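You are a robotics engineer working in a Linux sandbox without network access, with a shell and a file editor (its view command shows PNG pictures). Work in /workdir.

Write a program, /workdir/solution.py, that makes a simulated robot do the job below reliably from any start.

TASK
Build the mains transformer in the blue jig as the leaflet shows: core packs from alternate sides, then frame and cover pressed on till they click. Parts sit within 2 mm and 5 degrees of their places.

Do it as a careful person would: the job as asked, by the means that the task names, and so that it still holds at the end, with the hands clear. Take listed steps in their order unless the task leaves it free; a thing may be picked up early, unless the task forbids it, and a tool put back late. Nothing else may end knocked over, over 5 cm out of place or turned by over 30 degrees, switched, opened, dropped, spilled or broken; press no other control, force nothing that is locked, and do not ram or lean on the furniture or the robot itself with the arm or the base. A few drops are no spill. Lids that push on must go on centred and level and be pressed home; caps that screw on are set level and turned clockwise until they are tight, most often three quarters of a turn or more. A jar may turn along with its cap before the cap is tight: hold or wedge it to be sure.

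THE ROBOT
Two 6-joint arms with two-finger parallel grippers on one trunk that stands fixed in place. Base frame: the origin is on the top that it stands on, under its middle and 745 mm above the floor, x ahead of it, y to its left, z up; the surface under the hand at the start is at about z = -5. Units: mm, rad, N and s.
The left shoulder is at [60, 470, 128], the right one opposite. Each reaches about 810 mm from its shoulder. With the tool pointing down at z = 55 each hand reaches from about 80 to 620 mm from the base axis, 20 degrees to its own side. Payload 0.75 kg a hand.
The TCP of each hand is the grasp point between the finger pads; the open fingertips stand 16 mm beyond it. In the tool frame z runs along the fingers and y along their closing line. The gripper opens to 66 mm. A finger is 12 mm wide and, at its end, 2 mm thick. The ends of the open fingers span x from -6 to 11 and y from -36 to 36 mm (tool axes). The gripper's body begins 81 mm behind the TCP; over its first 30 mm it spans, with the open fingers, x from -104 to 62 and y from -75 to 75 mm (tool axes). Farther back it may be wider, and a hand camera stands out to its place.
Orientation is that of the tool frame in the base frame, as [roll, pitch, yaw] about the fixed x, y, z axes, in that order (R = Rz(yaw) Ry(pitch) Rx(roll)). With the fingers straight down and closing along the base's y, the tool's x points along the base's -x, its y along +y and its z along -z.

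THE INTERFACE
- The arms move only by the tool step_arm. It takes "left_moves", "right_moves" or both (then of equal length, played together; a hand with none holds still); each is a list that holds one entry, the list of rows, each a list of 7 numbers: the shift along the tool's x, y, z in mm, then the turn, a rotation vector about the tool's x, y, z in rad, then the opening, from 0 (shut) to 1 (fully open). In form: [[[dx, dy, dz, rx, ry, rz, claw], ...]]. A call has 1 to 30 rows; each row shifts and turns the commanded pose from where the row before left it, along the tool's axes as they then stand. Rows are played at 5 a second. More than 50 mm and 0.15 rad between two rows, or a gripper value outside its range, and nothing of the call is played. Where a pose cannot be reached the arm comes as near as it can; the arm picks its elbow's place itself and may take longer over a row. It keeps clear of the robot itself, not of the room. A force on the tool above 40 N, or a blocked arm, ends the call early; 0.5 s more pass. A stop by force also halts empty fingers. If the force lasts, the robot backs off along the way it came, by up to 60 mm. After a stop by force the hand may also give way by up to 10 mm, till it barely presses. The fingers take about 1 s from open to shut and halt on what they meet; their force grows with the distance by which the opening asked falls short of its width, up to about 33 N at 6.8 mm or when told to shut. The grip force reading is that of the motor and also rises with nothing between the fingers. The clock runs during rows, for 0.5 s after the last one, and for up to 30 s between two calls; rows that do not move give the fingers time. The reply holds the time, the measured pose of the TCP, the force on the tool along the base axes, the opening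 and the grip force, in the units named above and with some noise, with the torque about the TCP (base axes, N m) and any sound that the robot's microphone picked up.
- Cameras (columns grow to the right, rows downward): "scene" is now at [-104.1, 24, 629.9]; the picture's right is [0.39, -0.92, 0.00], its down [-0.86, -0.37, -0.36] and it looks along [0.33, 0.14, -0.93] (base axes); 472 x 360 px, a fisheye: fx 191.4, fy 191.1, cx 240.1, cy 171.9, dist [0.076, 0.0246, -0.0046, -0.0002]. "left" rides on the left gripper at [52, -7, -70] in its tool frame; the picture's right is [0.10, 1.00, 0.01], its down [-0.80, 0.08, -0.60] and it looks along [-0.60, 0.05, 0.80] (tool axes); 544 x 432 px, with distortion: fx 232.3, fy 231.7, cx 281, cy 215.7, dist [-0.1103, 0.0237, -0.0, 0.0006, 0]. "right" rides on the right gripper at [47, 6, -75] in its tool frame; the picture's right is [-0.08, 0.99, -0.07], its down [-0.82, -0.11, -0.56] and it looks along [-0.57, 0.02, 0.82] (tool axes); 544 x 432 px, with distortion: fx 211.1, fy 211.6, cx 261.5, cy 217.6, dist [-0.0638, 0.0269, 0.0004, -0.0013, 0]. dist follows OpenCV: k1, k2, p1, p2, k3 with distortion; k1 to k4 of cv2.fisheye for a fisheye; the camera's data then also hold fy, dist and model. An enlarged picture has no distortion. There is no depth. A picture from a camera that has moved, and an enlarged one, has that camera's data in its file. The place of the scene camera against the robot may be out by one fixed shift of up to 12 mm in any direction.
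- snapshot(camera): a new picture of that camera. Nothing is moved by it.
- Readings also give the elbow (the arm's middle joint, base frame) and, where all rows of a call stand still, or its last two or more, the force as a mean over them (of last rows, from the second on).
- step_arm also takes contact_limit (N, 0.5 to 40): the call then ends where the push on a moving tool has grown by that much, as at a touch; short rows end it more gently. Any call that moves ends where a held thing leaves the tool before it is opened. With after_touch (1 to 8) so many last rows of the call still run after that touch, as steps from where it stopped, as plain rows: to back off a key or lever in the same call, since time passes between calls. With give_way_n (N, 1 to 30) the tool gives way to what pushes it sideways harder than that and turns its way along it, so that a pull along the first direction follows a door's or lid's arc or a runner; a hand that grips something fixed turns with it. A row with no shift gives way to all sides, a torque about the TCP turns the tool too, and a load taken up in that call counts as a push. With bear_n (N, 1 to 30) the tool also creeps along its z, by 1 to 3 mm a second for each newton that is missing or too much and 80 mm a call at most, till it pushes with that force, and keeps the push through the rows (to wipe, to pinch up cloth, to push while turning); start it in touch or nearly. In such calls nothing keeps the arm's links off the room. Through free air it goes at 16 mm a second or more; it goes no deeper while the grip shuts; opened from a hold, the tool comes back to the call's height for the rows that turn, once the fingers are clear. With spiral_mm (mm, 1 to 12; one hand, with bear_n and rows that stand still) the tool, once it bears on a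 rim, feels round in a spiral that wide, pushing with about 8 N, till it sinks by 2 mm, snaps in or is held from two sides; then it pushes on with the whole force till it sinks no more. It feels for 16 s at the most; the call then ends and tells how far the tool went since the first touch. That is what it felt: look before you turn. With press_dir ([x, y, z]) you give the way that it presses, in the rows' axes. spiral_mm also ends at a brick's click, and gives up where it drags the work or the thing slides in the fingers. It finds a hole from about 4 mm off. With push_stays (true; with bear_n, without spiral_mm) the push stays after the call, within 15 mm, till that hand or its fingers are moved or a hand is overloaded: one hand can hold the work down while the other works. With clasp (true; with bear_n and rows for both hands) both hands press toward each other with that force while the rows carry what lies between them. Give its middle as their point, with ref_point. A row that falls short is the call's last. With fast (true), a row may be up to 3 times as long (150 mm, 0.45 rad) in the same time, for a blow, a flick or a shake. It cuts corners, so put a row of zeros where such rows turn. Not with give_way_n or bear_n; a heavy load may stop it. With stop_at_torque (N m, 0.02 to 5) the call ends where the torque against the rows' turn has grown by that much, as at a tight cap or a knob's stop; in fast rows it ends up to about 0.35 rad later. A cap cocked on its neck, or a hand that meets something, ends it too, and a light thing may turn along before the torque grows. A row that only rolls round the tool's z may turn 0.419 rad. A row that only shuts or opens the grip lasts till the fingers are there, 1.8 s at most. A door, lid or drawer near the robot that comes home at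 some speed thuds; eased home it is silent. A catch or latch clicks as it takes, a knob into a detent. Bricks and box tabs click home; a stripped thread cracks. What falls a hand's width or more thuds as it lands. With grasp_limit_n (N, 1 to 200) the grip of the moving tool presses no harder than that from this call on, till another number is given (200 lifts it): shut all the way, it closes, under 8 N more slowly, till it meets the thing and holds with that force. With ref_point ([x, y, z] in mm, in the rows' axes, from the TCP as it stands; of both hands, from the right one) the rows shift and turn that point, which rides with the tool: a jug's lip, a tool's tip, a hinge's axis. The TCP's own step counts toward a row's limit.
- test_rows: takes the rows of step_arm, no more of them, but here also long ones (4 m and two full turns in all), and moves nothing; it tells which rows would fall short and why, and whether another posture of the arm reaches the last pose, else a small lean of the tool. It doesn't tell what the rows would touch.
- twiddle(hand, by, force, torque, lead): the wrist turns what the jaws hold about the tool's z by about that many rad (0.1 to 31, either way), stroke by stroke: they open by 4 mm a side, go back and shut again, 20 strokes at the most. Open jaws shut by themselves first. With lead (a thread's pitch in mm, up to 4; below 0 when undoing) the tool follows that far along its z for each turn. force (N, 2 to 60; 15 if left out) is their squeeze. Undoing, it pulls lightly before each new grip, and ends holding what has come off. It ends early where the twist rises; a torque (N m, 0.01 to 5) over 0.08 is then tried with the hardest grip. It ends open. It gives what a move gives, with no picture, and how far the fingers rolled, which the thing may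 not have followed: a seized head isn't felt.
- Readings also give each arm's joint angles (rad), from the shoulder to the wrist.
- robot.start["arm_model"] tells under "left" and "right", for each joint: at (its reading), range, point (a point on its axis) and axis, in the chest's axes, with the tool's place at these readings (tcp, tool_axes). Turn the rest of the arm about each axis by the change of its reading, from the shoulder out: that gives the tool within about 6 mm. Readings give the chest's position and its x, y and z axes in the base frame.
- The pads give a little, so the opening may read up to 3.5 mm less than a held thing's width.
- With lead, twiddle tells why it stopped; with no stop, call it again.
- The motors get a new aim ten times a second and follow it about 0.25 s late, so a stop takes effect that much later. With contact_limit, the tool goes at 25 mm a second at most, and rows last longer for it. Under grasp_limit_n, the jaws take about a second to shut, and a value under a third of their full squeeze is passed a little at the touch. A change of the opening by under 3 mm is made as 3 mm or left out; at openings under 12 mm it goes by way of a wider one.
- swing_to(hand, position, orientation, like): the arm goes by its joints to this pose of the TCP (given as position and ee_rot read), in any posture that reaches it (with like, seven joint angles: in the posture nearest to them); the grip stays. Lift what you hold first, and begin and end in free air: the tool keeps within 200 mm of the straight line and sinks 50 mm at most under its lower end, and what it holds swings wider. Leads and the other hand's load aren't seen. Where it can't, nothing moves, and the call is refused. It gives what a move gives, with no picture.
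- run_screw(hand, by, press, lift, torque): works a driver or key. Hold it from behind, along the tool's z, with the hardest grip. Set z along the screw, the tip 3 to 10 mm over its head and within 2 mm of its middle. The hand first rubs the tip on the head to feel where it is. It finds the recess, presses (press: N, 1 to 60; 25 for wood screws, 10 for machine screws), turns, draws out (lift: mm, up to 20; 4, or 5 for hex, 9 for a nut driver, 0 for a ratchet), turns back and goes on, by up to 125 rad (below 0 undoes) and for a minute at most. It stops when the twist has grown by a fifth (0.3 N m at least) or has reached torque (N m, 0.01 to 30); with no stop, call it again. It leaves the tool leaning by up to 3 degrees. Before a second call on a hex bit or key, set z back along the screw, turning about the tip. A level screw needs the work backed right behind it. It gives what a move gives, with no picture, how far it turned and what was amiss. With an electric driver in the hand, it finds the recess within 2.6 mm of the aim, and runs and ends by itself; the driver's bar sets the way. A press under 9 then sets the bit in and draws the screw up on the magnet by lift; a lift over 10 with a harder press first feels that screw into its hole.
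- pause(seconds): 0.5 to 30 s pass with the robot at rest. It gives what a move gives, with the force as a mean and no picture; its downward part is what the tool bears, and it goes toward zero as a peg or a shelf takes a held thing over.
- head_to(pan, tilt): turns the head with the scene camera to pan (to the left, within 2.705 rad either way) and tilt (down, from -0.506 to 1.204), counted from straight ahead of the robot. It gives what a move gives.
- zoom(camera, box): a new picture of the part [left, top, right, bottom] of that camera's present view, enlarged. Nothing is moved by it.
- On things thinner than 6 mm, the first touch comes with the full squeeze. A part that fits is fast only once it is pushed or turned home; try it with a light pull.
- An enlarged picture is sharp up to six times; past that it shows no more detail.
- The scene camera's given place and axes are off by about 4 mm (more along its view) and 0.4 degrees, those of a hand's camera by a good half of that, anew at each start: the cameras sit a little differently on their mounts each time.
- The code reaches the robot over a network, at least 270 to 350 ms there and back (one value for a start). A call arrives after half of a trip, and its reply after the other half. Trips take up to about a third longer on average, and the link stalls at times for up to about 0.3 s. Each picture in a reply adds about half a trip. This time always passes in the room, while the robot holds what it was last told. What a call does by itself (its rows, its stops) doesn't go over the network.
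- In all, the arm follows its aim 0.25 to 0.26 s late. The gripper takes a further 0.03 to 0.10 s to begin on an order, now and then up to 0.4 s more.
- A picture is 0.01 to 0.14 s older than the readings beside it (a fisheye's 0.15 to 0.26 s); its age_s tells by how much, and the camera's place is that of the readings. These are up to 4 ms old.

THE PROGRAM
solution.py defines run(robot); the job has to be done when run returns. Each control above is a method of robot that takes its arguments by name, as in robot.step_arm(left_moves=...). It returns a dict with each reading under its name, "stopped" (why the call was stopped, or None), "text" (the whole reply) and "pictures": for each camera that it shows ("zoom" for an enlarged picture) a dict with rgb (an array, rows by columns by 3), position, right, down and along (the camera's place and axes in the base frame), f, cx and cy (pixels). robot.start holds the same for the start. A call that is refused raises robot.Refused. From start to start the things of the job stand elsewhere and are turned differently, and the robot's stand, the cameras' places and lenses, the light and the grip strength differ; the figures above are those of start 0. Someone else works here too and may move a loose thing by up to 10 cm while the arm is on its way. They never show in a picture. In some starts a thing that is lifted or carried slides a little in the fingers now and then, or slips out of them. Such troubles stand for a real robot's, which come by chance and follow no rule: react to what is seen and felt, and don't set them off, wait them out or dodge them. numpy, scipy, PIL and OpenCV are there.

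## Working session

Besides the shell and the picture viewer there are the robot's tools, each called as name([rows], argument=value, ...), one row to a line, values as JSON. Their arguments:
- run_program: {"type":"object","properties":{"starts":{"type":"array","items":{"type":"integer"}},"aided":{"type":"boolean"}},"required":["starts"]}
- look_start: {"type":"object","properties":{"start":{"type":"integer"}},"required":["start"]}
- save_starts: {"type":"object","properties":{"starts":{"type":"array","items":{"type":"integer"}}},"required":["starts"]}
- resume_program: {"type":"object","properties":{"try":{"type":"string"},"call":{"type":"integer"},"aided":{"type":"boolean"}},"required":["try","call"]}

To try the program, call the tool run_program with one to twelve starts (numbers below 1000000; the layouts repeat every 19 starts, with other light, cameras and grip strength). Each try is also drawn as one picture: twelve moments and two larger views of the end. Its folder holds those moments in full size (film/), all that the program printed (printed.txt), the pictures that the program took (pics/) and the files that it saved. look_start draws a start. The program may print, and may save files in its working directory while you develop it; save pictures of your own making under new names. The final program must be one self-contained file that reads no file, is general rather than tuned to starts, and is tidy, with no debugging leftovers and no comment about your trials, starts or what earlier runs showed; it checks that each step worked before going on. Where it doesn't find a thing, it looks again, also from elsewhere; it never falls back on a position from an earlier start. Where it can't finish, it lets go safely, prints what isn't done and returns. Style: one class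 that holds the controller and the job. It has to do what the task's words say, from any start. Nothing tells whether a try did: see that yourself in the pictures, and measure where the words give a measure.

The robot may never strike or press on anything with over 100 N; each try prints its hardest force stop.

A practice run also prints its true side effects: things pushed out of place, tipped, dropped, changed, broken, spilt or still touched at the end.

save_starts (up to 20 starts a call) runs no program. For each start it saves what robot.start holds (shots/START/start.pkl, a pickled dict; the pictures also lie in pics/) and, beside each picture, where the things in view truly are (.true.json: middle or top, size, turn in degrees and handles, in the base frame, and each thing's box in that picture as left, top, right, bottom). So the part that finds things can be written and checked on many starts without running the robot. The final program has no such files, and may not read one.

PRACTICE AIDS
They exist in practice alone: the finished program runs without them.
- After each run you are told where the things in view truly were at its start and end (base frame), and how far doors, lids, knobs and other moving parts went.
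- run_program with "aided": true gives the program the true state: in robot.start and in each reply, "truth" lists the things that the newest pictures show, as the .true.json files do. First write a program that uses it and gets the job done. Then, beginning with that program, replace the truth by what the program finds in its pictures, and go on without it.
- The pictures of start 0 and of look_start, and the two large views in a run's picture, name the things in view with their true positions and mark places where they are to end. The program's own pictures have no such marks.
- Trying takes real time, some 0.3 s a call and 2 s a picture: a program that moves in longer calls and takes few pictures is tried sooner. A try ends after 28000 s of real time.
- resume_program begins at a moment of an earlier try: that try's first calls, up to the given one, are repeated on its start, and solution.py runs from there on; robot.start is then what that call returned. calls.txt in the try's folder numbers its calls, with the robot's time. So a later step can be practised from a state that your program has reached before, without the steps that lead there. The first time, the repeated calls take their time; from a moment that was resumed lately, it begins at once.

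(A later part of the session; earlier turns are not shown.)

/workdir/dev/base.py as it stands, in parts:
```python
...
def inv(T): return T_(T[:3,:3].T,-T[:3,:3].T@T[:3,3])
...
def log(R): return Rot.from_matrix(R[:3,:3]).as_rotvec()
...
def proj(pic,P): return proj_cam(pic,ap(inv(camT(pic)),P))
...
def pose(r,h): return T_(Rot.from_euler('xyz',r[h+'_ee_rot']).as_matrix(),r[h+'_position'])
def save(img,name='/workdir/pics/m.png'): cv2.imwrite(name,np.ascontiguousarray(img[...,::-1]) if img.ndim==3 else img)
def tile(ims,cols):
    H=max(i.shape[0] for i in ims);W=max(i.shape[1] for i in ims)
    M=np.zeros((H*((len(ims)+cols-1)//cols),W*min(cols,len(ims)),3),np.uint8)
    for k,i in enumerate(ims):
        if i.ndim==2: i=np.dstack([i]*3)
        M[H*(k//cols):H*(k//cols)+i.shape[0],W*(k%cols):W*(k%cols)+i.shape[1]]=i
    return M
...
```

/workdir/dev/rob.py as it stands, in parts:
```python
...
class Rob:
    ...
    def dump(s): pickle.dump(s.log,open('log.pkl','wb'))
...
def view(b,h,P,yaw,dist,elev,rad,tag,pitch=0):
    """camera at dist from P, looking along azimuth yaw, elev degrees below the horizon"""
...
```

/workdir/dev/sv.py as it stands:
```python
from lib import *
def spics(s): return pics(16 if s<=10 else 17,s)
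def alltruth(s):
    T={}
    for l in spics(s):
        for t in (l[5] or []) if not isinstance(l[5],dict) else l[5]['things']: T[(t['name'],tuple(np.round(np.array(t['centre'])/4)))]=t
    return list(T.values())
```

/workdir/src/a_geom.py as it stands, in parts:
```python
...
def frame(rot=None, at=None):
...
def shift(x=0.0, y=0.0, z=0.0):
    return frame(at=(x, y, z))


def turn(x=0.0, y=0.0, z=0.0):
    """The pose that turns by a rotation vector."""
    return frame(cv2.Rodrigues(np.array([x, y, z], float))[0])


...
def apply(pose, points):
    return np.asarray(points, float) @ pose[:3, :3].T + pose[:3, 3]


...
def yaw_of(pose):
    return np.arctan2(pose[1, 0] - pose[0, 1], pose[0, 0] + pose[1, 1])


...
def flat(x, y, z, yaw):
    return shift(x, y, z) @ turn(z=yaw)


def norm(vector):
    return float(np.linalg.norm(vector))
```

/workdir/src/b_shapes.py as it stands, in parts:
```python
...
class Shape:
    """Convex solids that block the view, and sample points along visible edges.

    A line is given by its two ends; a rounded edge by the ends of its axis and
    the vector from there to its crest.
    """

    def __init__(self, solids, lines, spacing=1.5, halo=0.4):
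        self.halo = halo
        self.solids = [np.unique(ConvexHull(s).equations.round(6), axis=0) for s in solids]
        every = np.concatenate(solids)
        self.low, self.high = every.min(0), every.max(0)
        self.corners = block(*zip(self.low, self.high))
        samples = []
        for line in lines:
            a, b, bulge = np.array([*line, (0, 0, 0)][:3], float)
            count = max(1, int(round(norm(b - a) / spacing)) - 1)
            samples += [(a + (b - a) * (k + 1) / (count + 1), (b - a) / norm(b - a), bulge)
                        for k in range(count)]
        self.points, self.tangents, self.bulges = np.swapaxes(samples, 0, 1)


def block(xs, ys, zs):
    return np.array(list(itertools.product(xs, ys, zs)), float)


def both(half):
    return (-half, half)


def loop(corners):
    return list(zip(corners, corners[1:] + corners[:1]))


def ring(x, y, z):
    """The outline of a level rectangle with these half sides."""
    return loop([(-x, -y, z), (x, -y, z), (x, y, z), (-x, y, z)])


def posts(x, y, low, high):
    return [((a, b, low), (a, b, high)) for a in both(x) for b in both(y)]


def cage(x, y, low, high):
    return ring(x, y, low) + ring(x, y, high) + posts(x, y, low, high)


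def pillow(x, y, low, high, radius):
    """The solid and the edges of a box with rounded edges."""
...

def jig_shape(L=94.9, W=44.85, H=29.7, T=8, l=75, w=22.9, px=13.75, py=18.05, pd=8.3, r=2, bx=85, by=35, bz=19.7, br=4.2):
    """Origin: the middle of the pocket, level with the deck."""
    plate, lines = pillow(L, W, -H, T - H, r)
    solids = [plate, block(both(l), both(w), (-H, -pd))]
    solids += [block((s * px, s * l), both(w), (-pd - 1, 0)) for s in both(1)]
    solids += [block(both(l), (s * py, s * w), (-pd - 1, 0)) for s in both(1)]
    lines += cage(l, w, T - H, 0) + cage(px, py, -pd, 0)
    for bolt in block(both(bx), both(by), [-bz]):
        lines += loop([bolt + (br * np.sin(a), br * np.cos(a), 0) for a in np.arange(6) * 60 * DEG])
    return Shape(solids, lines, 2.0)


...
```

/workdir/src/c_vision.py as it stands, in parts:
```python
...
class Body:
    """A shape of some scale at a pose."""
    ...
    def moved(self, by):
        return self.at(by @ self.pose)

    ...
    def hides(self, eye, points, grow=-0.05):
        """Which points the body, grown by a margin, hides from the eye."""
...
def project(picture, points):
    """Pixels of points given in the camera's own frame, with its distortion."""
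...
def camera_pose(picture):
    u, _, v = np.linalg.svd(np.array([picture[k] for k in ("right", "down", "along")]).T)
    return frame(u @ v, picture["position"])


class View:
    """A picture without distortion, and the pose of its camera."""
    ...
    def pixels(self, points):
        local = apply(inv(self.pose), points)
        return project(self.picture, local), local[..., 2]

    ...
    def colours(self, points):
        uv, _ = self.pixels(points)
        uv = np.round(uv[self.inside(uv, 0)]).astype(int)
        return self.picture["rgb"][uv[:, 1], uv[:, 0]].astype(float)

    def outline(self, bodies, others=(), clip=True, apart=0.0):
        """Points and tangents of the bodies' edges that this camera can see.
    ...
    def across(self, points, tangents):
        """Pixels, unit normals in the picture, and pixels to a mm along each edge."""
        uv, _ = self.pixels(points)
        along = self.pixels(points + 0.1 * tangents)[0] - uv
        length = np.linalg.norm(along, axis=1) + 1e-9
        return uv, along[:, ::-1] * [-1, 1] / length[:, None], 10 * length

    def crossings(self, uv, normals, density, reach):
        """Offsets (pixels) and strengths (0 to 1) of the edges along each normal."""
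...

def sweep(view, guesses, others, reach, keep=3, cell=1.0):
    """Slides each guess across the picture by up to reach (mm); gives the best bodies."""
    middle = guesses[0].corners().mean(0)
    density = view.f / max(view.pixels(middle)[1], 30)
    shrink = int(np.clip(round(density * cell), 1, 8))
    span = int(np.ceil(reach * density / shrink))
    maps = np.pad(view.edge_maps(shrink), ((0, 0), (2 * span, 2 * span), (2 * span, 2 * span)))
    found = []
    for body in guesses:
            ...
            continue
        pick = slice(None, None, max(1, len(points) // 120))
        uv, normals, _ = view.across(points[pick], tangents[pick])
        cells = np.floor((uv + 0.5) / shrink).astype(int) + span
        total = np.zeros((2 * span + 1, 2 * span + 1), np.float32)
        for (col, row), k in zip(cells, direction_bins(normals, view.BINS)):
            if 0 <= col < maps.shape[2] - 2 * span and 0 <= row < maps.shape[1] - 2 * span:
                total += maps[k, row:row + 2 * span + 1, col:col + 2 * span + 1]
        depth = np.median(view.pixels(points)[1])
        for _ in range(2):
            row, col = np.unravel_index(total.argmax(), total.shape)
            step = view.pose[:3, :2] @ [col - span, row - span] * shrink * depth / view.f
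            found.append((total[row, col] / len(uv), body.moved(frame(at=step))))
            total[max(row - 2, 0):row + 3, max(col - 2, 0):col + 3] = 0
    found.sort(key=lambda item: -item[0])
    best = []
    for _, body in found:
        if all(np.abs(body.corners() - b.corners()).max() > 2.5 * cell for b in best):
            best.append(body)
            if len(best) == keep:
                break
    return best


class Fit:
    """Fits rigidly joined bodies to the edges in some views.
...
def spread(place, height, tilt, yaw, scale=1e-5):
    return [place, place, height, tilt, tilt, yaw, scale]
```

View /workdir/pics/m.png

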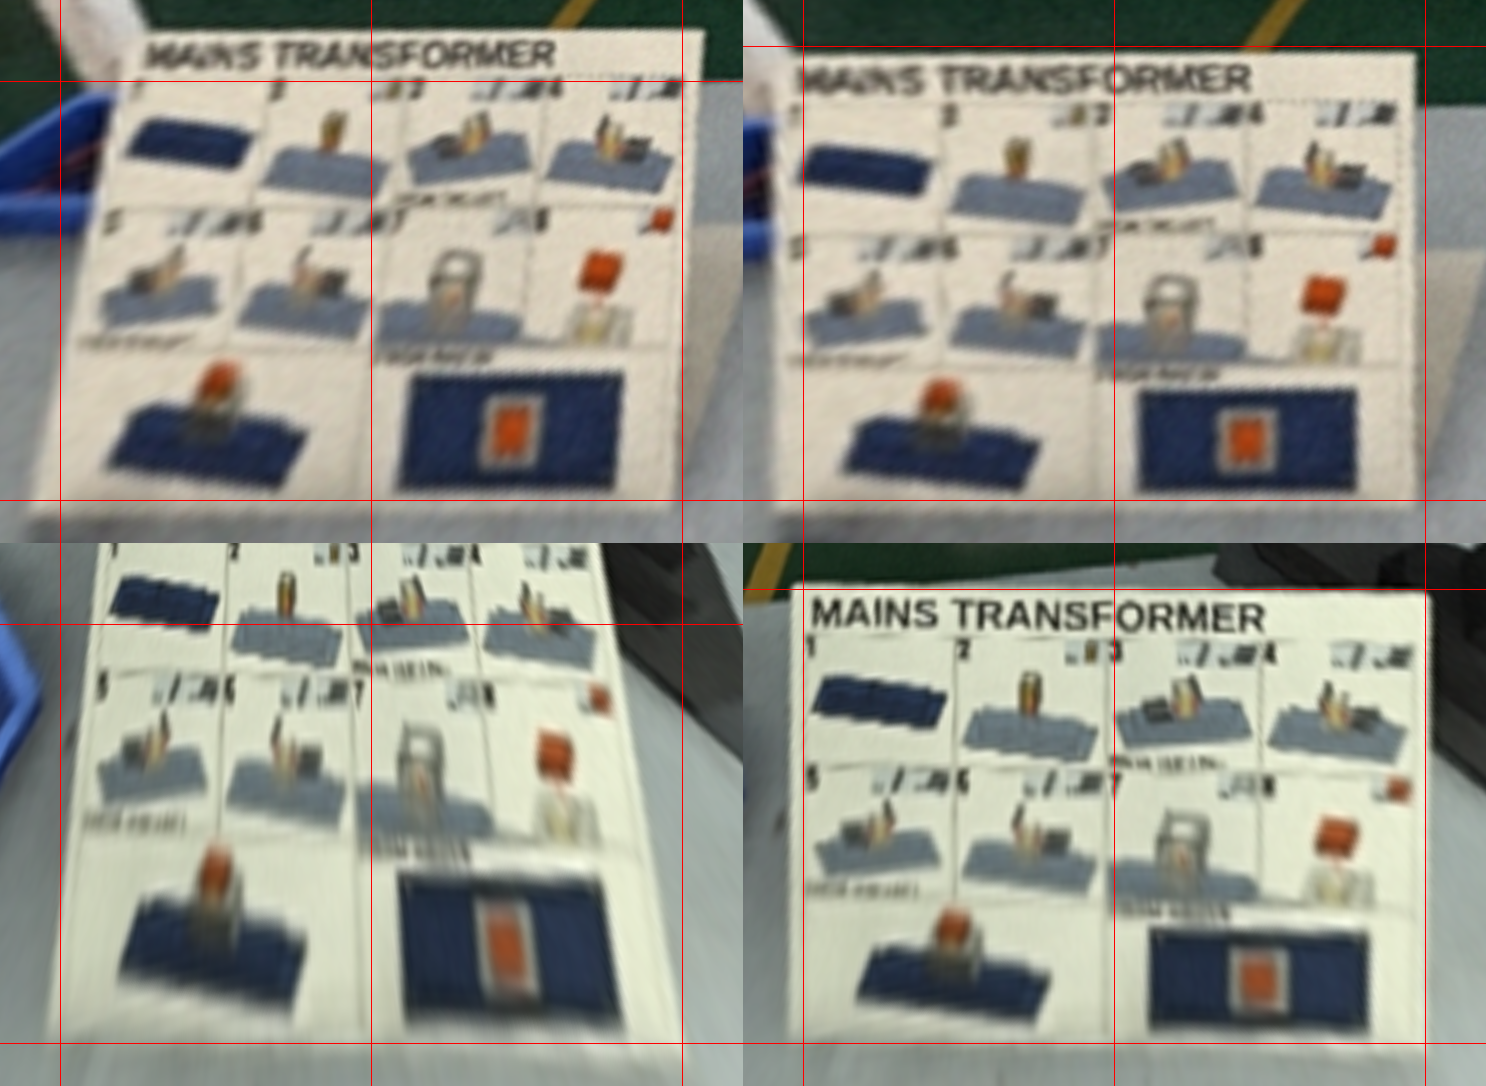

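```bash
cd /workdir && cp src/b_shapes.py dev/shapes_param.py && python - <<'EOF'
s=open('src/b_shapes.py').read()
a=s.index('def jig_shape')
s=s[:a]+'''def jig_shape():
    """Origin: the middle of the pocket, level with the deck; x runs along the deck."""
    x, y, pocket_x, pocket_y = 75, 22.9, 13.75, 18.05
    plate, lines = pillow(94.9, 44.85, -DECK, 8 - DECK, 2)
    solids = [plate, block(both(x), both(y), (-DECK, -POCKET))]
    solids += [block((s * pocket_x, s * x), both(y), (-POCKET - 1, 0)) for s in both(1)]
    solids += [block(both(x), (s * pocket_y, s * y), (-POCKET - 1, 0)) for s in both(1)]
    lines += cage(x, y, 8 - DECK, 0) + cage(pocket_x, pocket_y, -POCKET, 0)
    for bolt in block(both(85), both(35), [10 - DECK]):
        lines += loop([bolt + apply(turn(z=k * 60 * DEG), (0, 4.2, 0)) for k in range(6)])
    return Shape("jig", solids, lines, 2.0)


def coil_shape():
    """Origin: the middle of its foot; the tunnel runs along x."""
    x, y, top, flange, winding = 13.1, 17.35, 49.85, 1.5, 16.7
    wide, floor, roof = 9.6, 7.35, 41.8
    terminals, lines = pillow(11.7, 13.15, 49.15, 53.35, 0.8)
    solids = [terminals]
    for xs, half, zs in (((-x, flange - x), y, (0, top)), ((x - flange, x), y, (0, top)),
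                         (both(x), winding - 0.2, (3, top - 3))):
        solids += [block(xs, (s * wide, s * half), zs) for s in both(1)]
        solids += [block(xs, both(half), z) for z in ((zs[0], floor), (roof, zs[1]))]
    for end in both(x):
        lines += loop([(end, -y, 0), (end, y, 0), (end, y, top), (end, -y, top)])
        lines += loop([(end, -wide, floor), (end, wide, floor),
                       (end, wide, roof), (end, -wide, roof)])
    lines += posts(x - flange, y, 0, top) + posts(8.15, winding, 7, 42)
    tape = np.r_[block((-5, 0, 5), both(winding), (15, 25, 35, 42)),
                 block((-5, 0, 5), both(15), [48])]
    return Shape("coil", solids, lines, patches=tape, hue="yellow")


def e_shape():
    """Origin: the middle of its underside; the legs point along x."""
    solids = [block((-18, -9), both(27), (0, LAYER))]
    solids += [block(both(18), ys, (0, LAYER)) for ys in ((-27, -18), (-9, 9), (18, 27))]
    plan = [(-18, -27), (18, -27), (18, -18), (-9, -18), (-9, -9), (18, -9)]
    plan += [(a, -b) for a, b in plan[::-1]]
    lines = [line for z in (0, LAYER) for line in loop([(a, b, z) for a, b in plan])]
    lines += [((a, b, 0), (a, b, LAYER)) for a, b in plan]
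    face = np.r_[block((-13.5, -4, 5, 14), (-22.5, -4, 4, 22.5), (0, LAYER)),
                 block([-13.5], both(13.5), (0, LAYER))]
    return Shape("E pack", solids, lines, patches=face)


def i_shape():
    """Origin: the middle of its underside; it runs along y."""
    return Shape("I pack", [block(both(4.5), both(27), (0, LAYER))], cage(4.5, 27, 0, LAYER),
                 patches=block(both(1.5), np.linspace(-23, 23, 9), [LAYER]))


def frame_shape():
    """Origin: the middle of its foot; the two legs stand on either side along x."""
    x, y, top, wall, window_x, window_y, toe, knee = 25, 27, 35.3, 1.5, 14, 18.3, 26.3, 4
    solids, lines = [], ring(x, y, top) + ring(window_x, window_y, top)
    for s in both(1):
        leg = (s * (x - wall), s * x)
        solids += [block(leg, both(y), (knee, top)),
                   np.r_[block(leg, both(y), [knee]), block([s * toe], both(y), [0])],
                   block((s * window_x, s * x), both(y), (top - wall, top)),
                   block(both(x), (s * window_y, s * y), (top - wall, top))]
        lines += [((s * toe, -y, 0), (s * toe, y, 0)),
                  ((wall - x, s * y, top - wall), (x - wall, s * y, top - wall))]
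    lines += posts(x, y, knee, top) + posts(x - wall, y, knee, top - wall)
    face = np.r_[block(both(19.5), (-22, -8, 8, 22), [top]), block(both(6), both(22.5), [top])]
    return Shape("frame", solids, lines, patches=face)


def cover_shape():
    """Origin: the middle of its rim."""
    solid, lines = pillow(14.65, 16.65, 0, 15.1, 1.25)
    return Shape("cover", [solid], lines, 1.0, hue="orange",
                 patches=block((-11, 0, 11), (-13, 0, 13), (0, 15.1)))


def fingers_shape(opening):
    """Both fingers in the tool frame."""
    def section(side, up):
        inner, outer = opening / 2 - 0.06 + 0.096 * up, opening / 2 + 1.4 + 0.405 * up
        front, back, z = 8.6 + 0.213 * up, -1.48 - 0.351 * up, TIP[2] - up
        return [(back, side * inner, z), (front, side * inner, z),
                (front, side * outer, z), (back, side * outer, z)]
    solids, lines = [], []
    for side in both(1):
        end, root = section(side, 0), section(side, 30)
        solids.append(np.array(end + section(side, 70)))
        lines += [end[0:2], end[1:3], (end[0], root[0]), (end[2], root[2])]
    return Shape("fingers", solids, lines, 1.0, halo=0.8)


DECK, POCKET, LAYER = 29.7, 8.3, 8.0
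TIP = np.array([3.55, 0, 15.7])
JIG, COIL, E_PACK, I_PACK = jig_shape(), coil_shape(), e_shape(), i_shape()
FRAME, COVER = frame_shape(), cover_shape()
BOARD = turn(x=60 * DEG)
LEAFLET = Shape("leaflet", [np.r_[apply(BOARD, block(both(218), (0, 317), [0])),
                                  block(both(218), [200], [0])]], ring(218, 1, 0))


'''
s=s.replace('''    def __init__(self, solids, lines, spacing=1.5, halo=0.4):
        self.halo = halo
''','''    def __init__(self, name, solids, lines, spacing=1.5, halo=0.4, patches=None, hue="grey"):
        self.name, self.halo, self.patches, self.hue = name, halo, patches, hue
''').replace('''to its crest.
''','''to its crest.  Patches are points that have its hue.
''')
open('src/b_shapes.py','w').write(s)
EOF
cat > src/e_search.py <<'EOF'
# ------------------------------------------------------------------ search

def plan_view(picture, xs, ys, height):
    """The picture's colours on a level grid."""
    grid = np.stack([*np.meshgrid(xs, ys, indexing="ij"), np.full((len(xs), len(ys)), height)], -1)
    uv = project(picture, apply(inv(camera_pose(picture)), grid))
    return cv2.remap(picture["rgb"], uv.astype(np.float32), None, cv2.INTER_LINEAR)


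def blue_slabs(picture, height):
    """Poses of blue patches that are about as large as the jig, the likeliest first."""
    xs = ys = np.arange(-700, 700, 3.0)
    tone = np.log(plan_view(picture, xs, ys, height) + 15.0)
    blue = (tone[..., 2] - tone[..., 0] > 0.4) & (tone[..., 2] - tone[..., 1] > 0.15)
    blue = cv2.morphologyEx(blue.astype(np.uint8), cv2.MORPH_CLOSE, np.ones((3, 3), np.uint8))
    blue = cv2.morphologyEx(blue, cv2.MORPH_OPEN, np.ones((5, 5), np.uint8))
    slabs = []
    for contour in cv2.findContours(blue, cv2.RETR_EXTERNAL, cv2.CHAIN_APPROX_SIMPLE)[0]:
        corners = cv2.boxPoints(cv2.minAreaRect(contour))[:, ::-1] * 3.0 - 700
        short, long = sorted(np.diff(corners[:3], axis=0), key=norm)
        if norm(short) > 50:
            misfit = (abs(np.log(norm(long) / 190)) + abs(np.log(norm(short) / 90))
                      + 1 - 9 * cv2.contourArea(contour) / (norm(long) * norm(short)))
            slabs.append((misfit, flat(*corners.mean(0), height, np.arctan2(long[1], long[0]))))
    return [pose for misfit, pose in sorted(slabs, key=lambda s: s[0]) if misfit < 1.2]


def find_leaflet(picture, table, towards):
    """How well the leaflet's print matches at its best pose that faces a point, and that pose."""
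    spots = block(np.linspace(-208, 208, 27), np.linspace(6, 308, 21), [0])
    ink = np.zeros(len(spots))
    for x0, x1, y0, y1, dark in ((20, 175, 10, 80, 1), (78, 118, 22, 68, 0.4),
                                 (-178, -50, 15, 52, 1), (-210, -120, 217, 248, 1),
                                 (-212, 105, 286, 308, 0.4), (-105, 205, 200, 223, 0.4),
                                 (-208, 100, 103, 128, 0.4), (-135, -100, 52, 85, 0.6)):
        ink[(spots[:, 0] > x0) & (spots[:, 0] < x1) & (spots[:, 1] > y0) & (spots[:, 1] < y1)] = dark
    spots, back = apply(shift(z=table) @ BOARD, spots), inv(camera_pose(picture))
    grey = -np.sqrt(picture["rgb"][..., :2].mean(2, dtype=np.float32))

    def match(places, yaw, blurred, pick):
        local = apply(back @ turn(z=yaw), spots[pick]) + (places @ back[:3, :2].T)[:, None]
        seen = cv2.remap(blurred, project(picture, local).astype(np.float32), None,
                         cv2.INTER_LINEAR)
        seen, want = seen - seen.mean(1, keepdims=True), ink[pick] - ink[pick].mean()
        scores = seen @ want / (norm(want) * np.sqrt((seen ** 2 + 0.5).sum(1)))
        return scores.max(), *places[scores.argmax()], yaw

    places = block(np.arange(-500, 700, 20), np.arange(-700, 700, 20), [0])[:, :2]
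    facing = np.asarray(towards[:2]) - places
    coarse, fine = (cv2.GaussianBlur(grey, (0, 0), blur) for blur in (2.5, 1.2))
    found = []
    for yaw in np.arange(0, 360, 6) * DEG:
        faces = facing @ (-np.sin(yaw), np.cos(yaw)) > 0.3 * np.linalg.norm(facing, axis=1)
        found.append(match(places[faces], yaw, coarse, slice(None, None, 4)))
    found = sorted(found)[-6:]
    for step in (6, 2):
        near = block(*[np.arange(-3, 4) * step] * 2, [0])[:, :2]
        found = [max(match(near + (x, y), yaw + k * step * DEG / 3, fine, slice(None))
                     for k in range(-2, 3)) for _, x, y, yaw in found]
    score, x, y, yaw = max(found)
    return score, flat(x, y, table, yaw)


def grounded(view, body, height):
    """The body, slid along the line of sight until its lowest point is at this height."""
    corners = body.corners()
    sight = corners.mean(0) - view.pose[:3, 3]
    return body.moved(frame(at=sight * (height - corners[:, 2].min()) / sight[2]))


def hue_share(view, body, others, white):
    """The share of the body's visible patches that have its colour."""
    points = apply(body.pose, body.shape.patches * body.scale)
    for other in (body, *others):
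        points = points[~other.hides(view.pose[:3, 3], points, -0.3)]
    tone = np.log(view.colours(points) + 12) - white
    if len(tone) < 2:
        return 0.5
    warm, red = tone[:, 0] - tone[:, 2], tone[:, 0] - tone[:, 1]
    if body.shape.hue == "yellow":
        return np.mean((warm > 0.3) & (red < 0.4 * warm))
    if body.shape.hue == "orange":
        return np.mean((warm > 0.5) & (red > 0.3 * warm))
    light = tone.mean(1)
    return np.mean((np.abs(warm) < 0.3) & (np.abs(red) < 0.2) & (light > -1.7)
                   & (np.abs(light - np.median(light)) < 0.2))


def likeness(view, fit, others, white):
    """How much a fitted body looks like its shape: edges of every direction, and its colour."""
    points, tangents = view.outline([fit.body], others, apart=2.5)
    if len(points) < 25:
        return 0.0
    offsets, strengths = view.crossings(*view.across(points, tangents), 6)
    width = np.hypot(0.9, 0.3 * view.f / view.pixels(fit.pose[:3, 3])[1])
    hits = (strengths * np.exp(-0.5 * (offsets / width) ** 2)).max(1)
    along = np.abs(tangents @ fit.pose[:3, :3]) > 0.9
    level = [hits[along[:, k]].mean() for k in range(3)
             if abs(fit.pose[2, k]) < 0.7 and along[:, k].any()]
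    return (hits.mean() + min(level, default=0)) / 2 * (
        0.3 + 0.7 * hue_share(view, fit.body, others, white))


def search(view, body, height, reach, others, white, keep=2, spin=np.pi):
    """Looks for a body that lies at this height, within reach of where it is given.

    It may be turned about the vertical by up to spin.  Gives (likeness, body) pairs.
    """
    middle = body.corners().mean(0)
    density = view.f / max(view.pixels(middle)[1], 30)
    if body.shape is not E_PACK and abs(body.pose[2, 2]) > 0.9:
        spin = min(spin, np.pi / 2)

    def spun(guess, angles):
        about = frame(at=guess.corners().mean(0))
        return [guess.moved(about @ turn(z=a) @ inv(about)) for a in angles]

    found = []
    for rough in sweep(view, spun(body, np.arange(-spin, spin, 7.5 * DEG)), others, reach,
                       keep, 1.7, apart=12, least=0.3):
        rough = grounded(view, rough, height)
        for guess in sweep(view, spun(rough, np.arange(-2, 3) * 2.5 * DEG), others, 5, 1, 0.8):
            fit = Fit([view], [grounded(view, guess, height)], spread(10, 3, 0.01, 0.1), others,
                      reach=max(1.5, 2 / density))
            found.append((likeness(view, fit, others, white), fit.body))
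    return found


def overlap(a, b, margin=0.0):
    """Whether the outlines of two bodies on the table come within a margin of each other."""
    boxes = []
    for body in (a, b):
        middle, size, angle = cv2.minAreaRect(body.corners()[:, :2].astype(np.float32))
        boxes.append((middle, tuple(np.maximum(np.add(size, margin), 1)), angle))
    return cv2.rotatedRectangleIntersection(*boxes)[0] != cv2.INTERSECT_NONE


EOF
python - <<'EOF'
s=open('/workdir/src/c_vision.py').read()
s=s.replace("def sweep(view, guesses, others, reach, keep=3, cell=1.0):","def sweep(view, guesses, others, reach, keep=3, cell=1.0, apart=3.0, least=0.0):")
s=s.replace('''    for _, body in found:
        if all(np.abs(body.corners() - b.corners()).max() > 2.5 * cell for b in best):
            best.append(body)
            if len(best) == keep:
                break
''','''    for score, body in found:
        if len(best) == keep or score < least:
            break
        if all(np.abs(body.corners() - b.corners()).max() > apart for b in best):
            best.append(body)
''')
s=s.replace('''        found.append((total''','''        found.append((total''')
s=s.replace('''        depth = np.median(view.pixels(points)[1])
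''','''        depth = view.pixels(points)[1].mean()
''')
open('/workdir/src/c_vision.py','w').write(s)
EOF
cd dev && cat > sv1.py <<'EOF'
from sv import *
from base import proj
ims=[]; W={}
for s in range(1,20):
    L=spics(s); P=[l[3] for l in L if l[2]=='over']; V=[View(l[3],camera_pose(l[3])) for l in L if l[2]=='tile']
    t=time.time(); sl=blue_slabs(P[2],5); J=sl[0]
    v=min(V,key=lambda v:norm(v.pixels(J[:3,3])[0]/[v.width,v.height]-.5))
    c=sweep(v,[Body(JIG,shift(z=20)@J@turn(z=a*DEG),k) for a in range(-6,7,2) for k in np.arange(.88,1.13,.03)],(),25,3,2)
    F=max([Fit([v],[grounded(v,b,-5)],spread(20,.5,.003,.1,.05),reach=4) for b in c],key=lambda f:f.support)
    R=[find_leaflet(p,-5,F.pose[:3,3]) for p in P[::2]]; k=np.argmax([r[0] for r in R]); Lf=R[k][1]
    print(s,len(sl),F.pose[:3,3].round(),round(yaw_of(F.pose)/DEG%180),round(F.scale,3),round(F.support,2),'leaf',np.array([r[0] for r in R]),Lf[:2,3],round(yaw_of(Lf)/DEG),round(time.time()-t,1))
    W[s]=(F.pose,F.scale,Lf)
    X,Y=np.meshgrid(np.arange(-230,230,1.5),np.arange(330,-10,-1.5))
    ims.append(cv2.remap(P[2*k]['rgb'],proj(P[2*k],apply(Lf@BOARD,np.stack([X,Y,0*X],-1))).astype(np.float32),None,cv2.INTER_CUBIC))
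save(tile(ims,5)); pickle.dump(W,open('W.pkl','wb'))
EOF
python sv1.py
```

```text
1 1 [-243. -456.   26.] 86 1.007 0.49 leaf [0.69 0.3  0.69] [-148.   30.] 93 1.9
2 1 [-403. -378.   22.] 69 0.886 0.23 leaf [0.35 0.36 0.66] [-118.   38.] 67 1.5
3 2 [186.  29.  26.] 60 1.042 0.91 leaf [0.33 0.4  0.36] [  8. 268.] -123 1.5
4 1 [-314. -613.   21.] 70 0.906 0.45 leaf [0.37 0.34 0.29] [ -84. -302.] 69 1.5
5 1 [144.   2.  26.] 56 1.013 0.92 leaf [0.35 0.37 0.36] [64. 84.] -51 1.5
6 1 [230. 184.  28.] 56 1.089 0.85 leaf [0.33 0.38 0.37] [-414.  332.] -76 1.5Traceback (most recent call last):
  File "/workdir/dev/sv1.py", line 6, in <module>
    t=time.time(); sl=blue_slabs(P[2],5); J=sl[0]
                                            ~~^^^
IndexError: list index out of range
```

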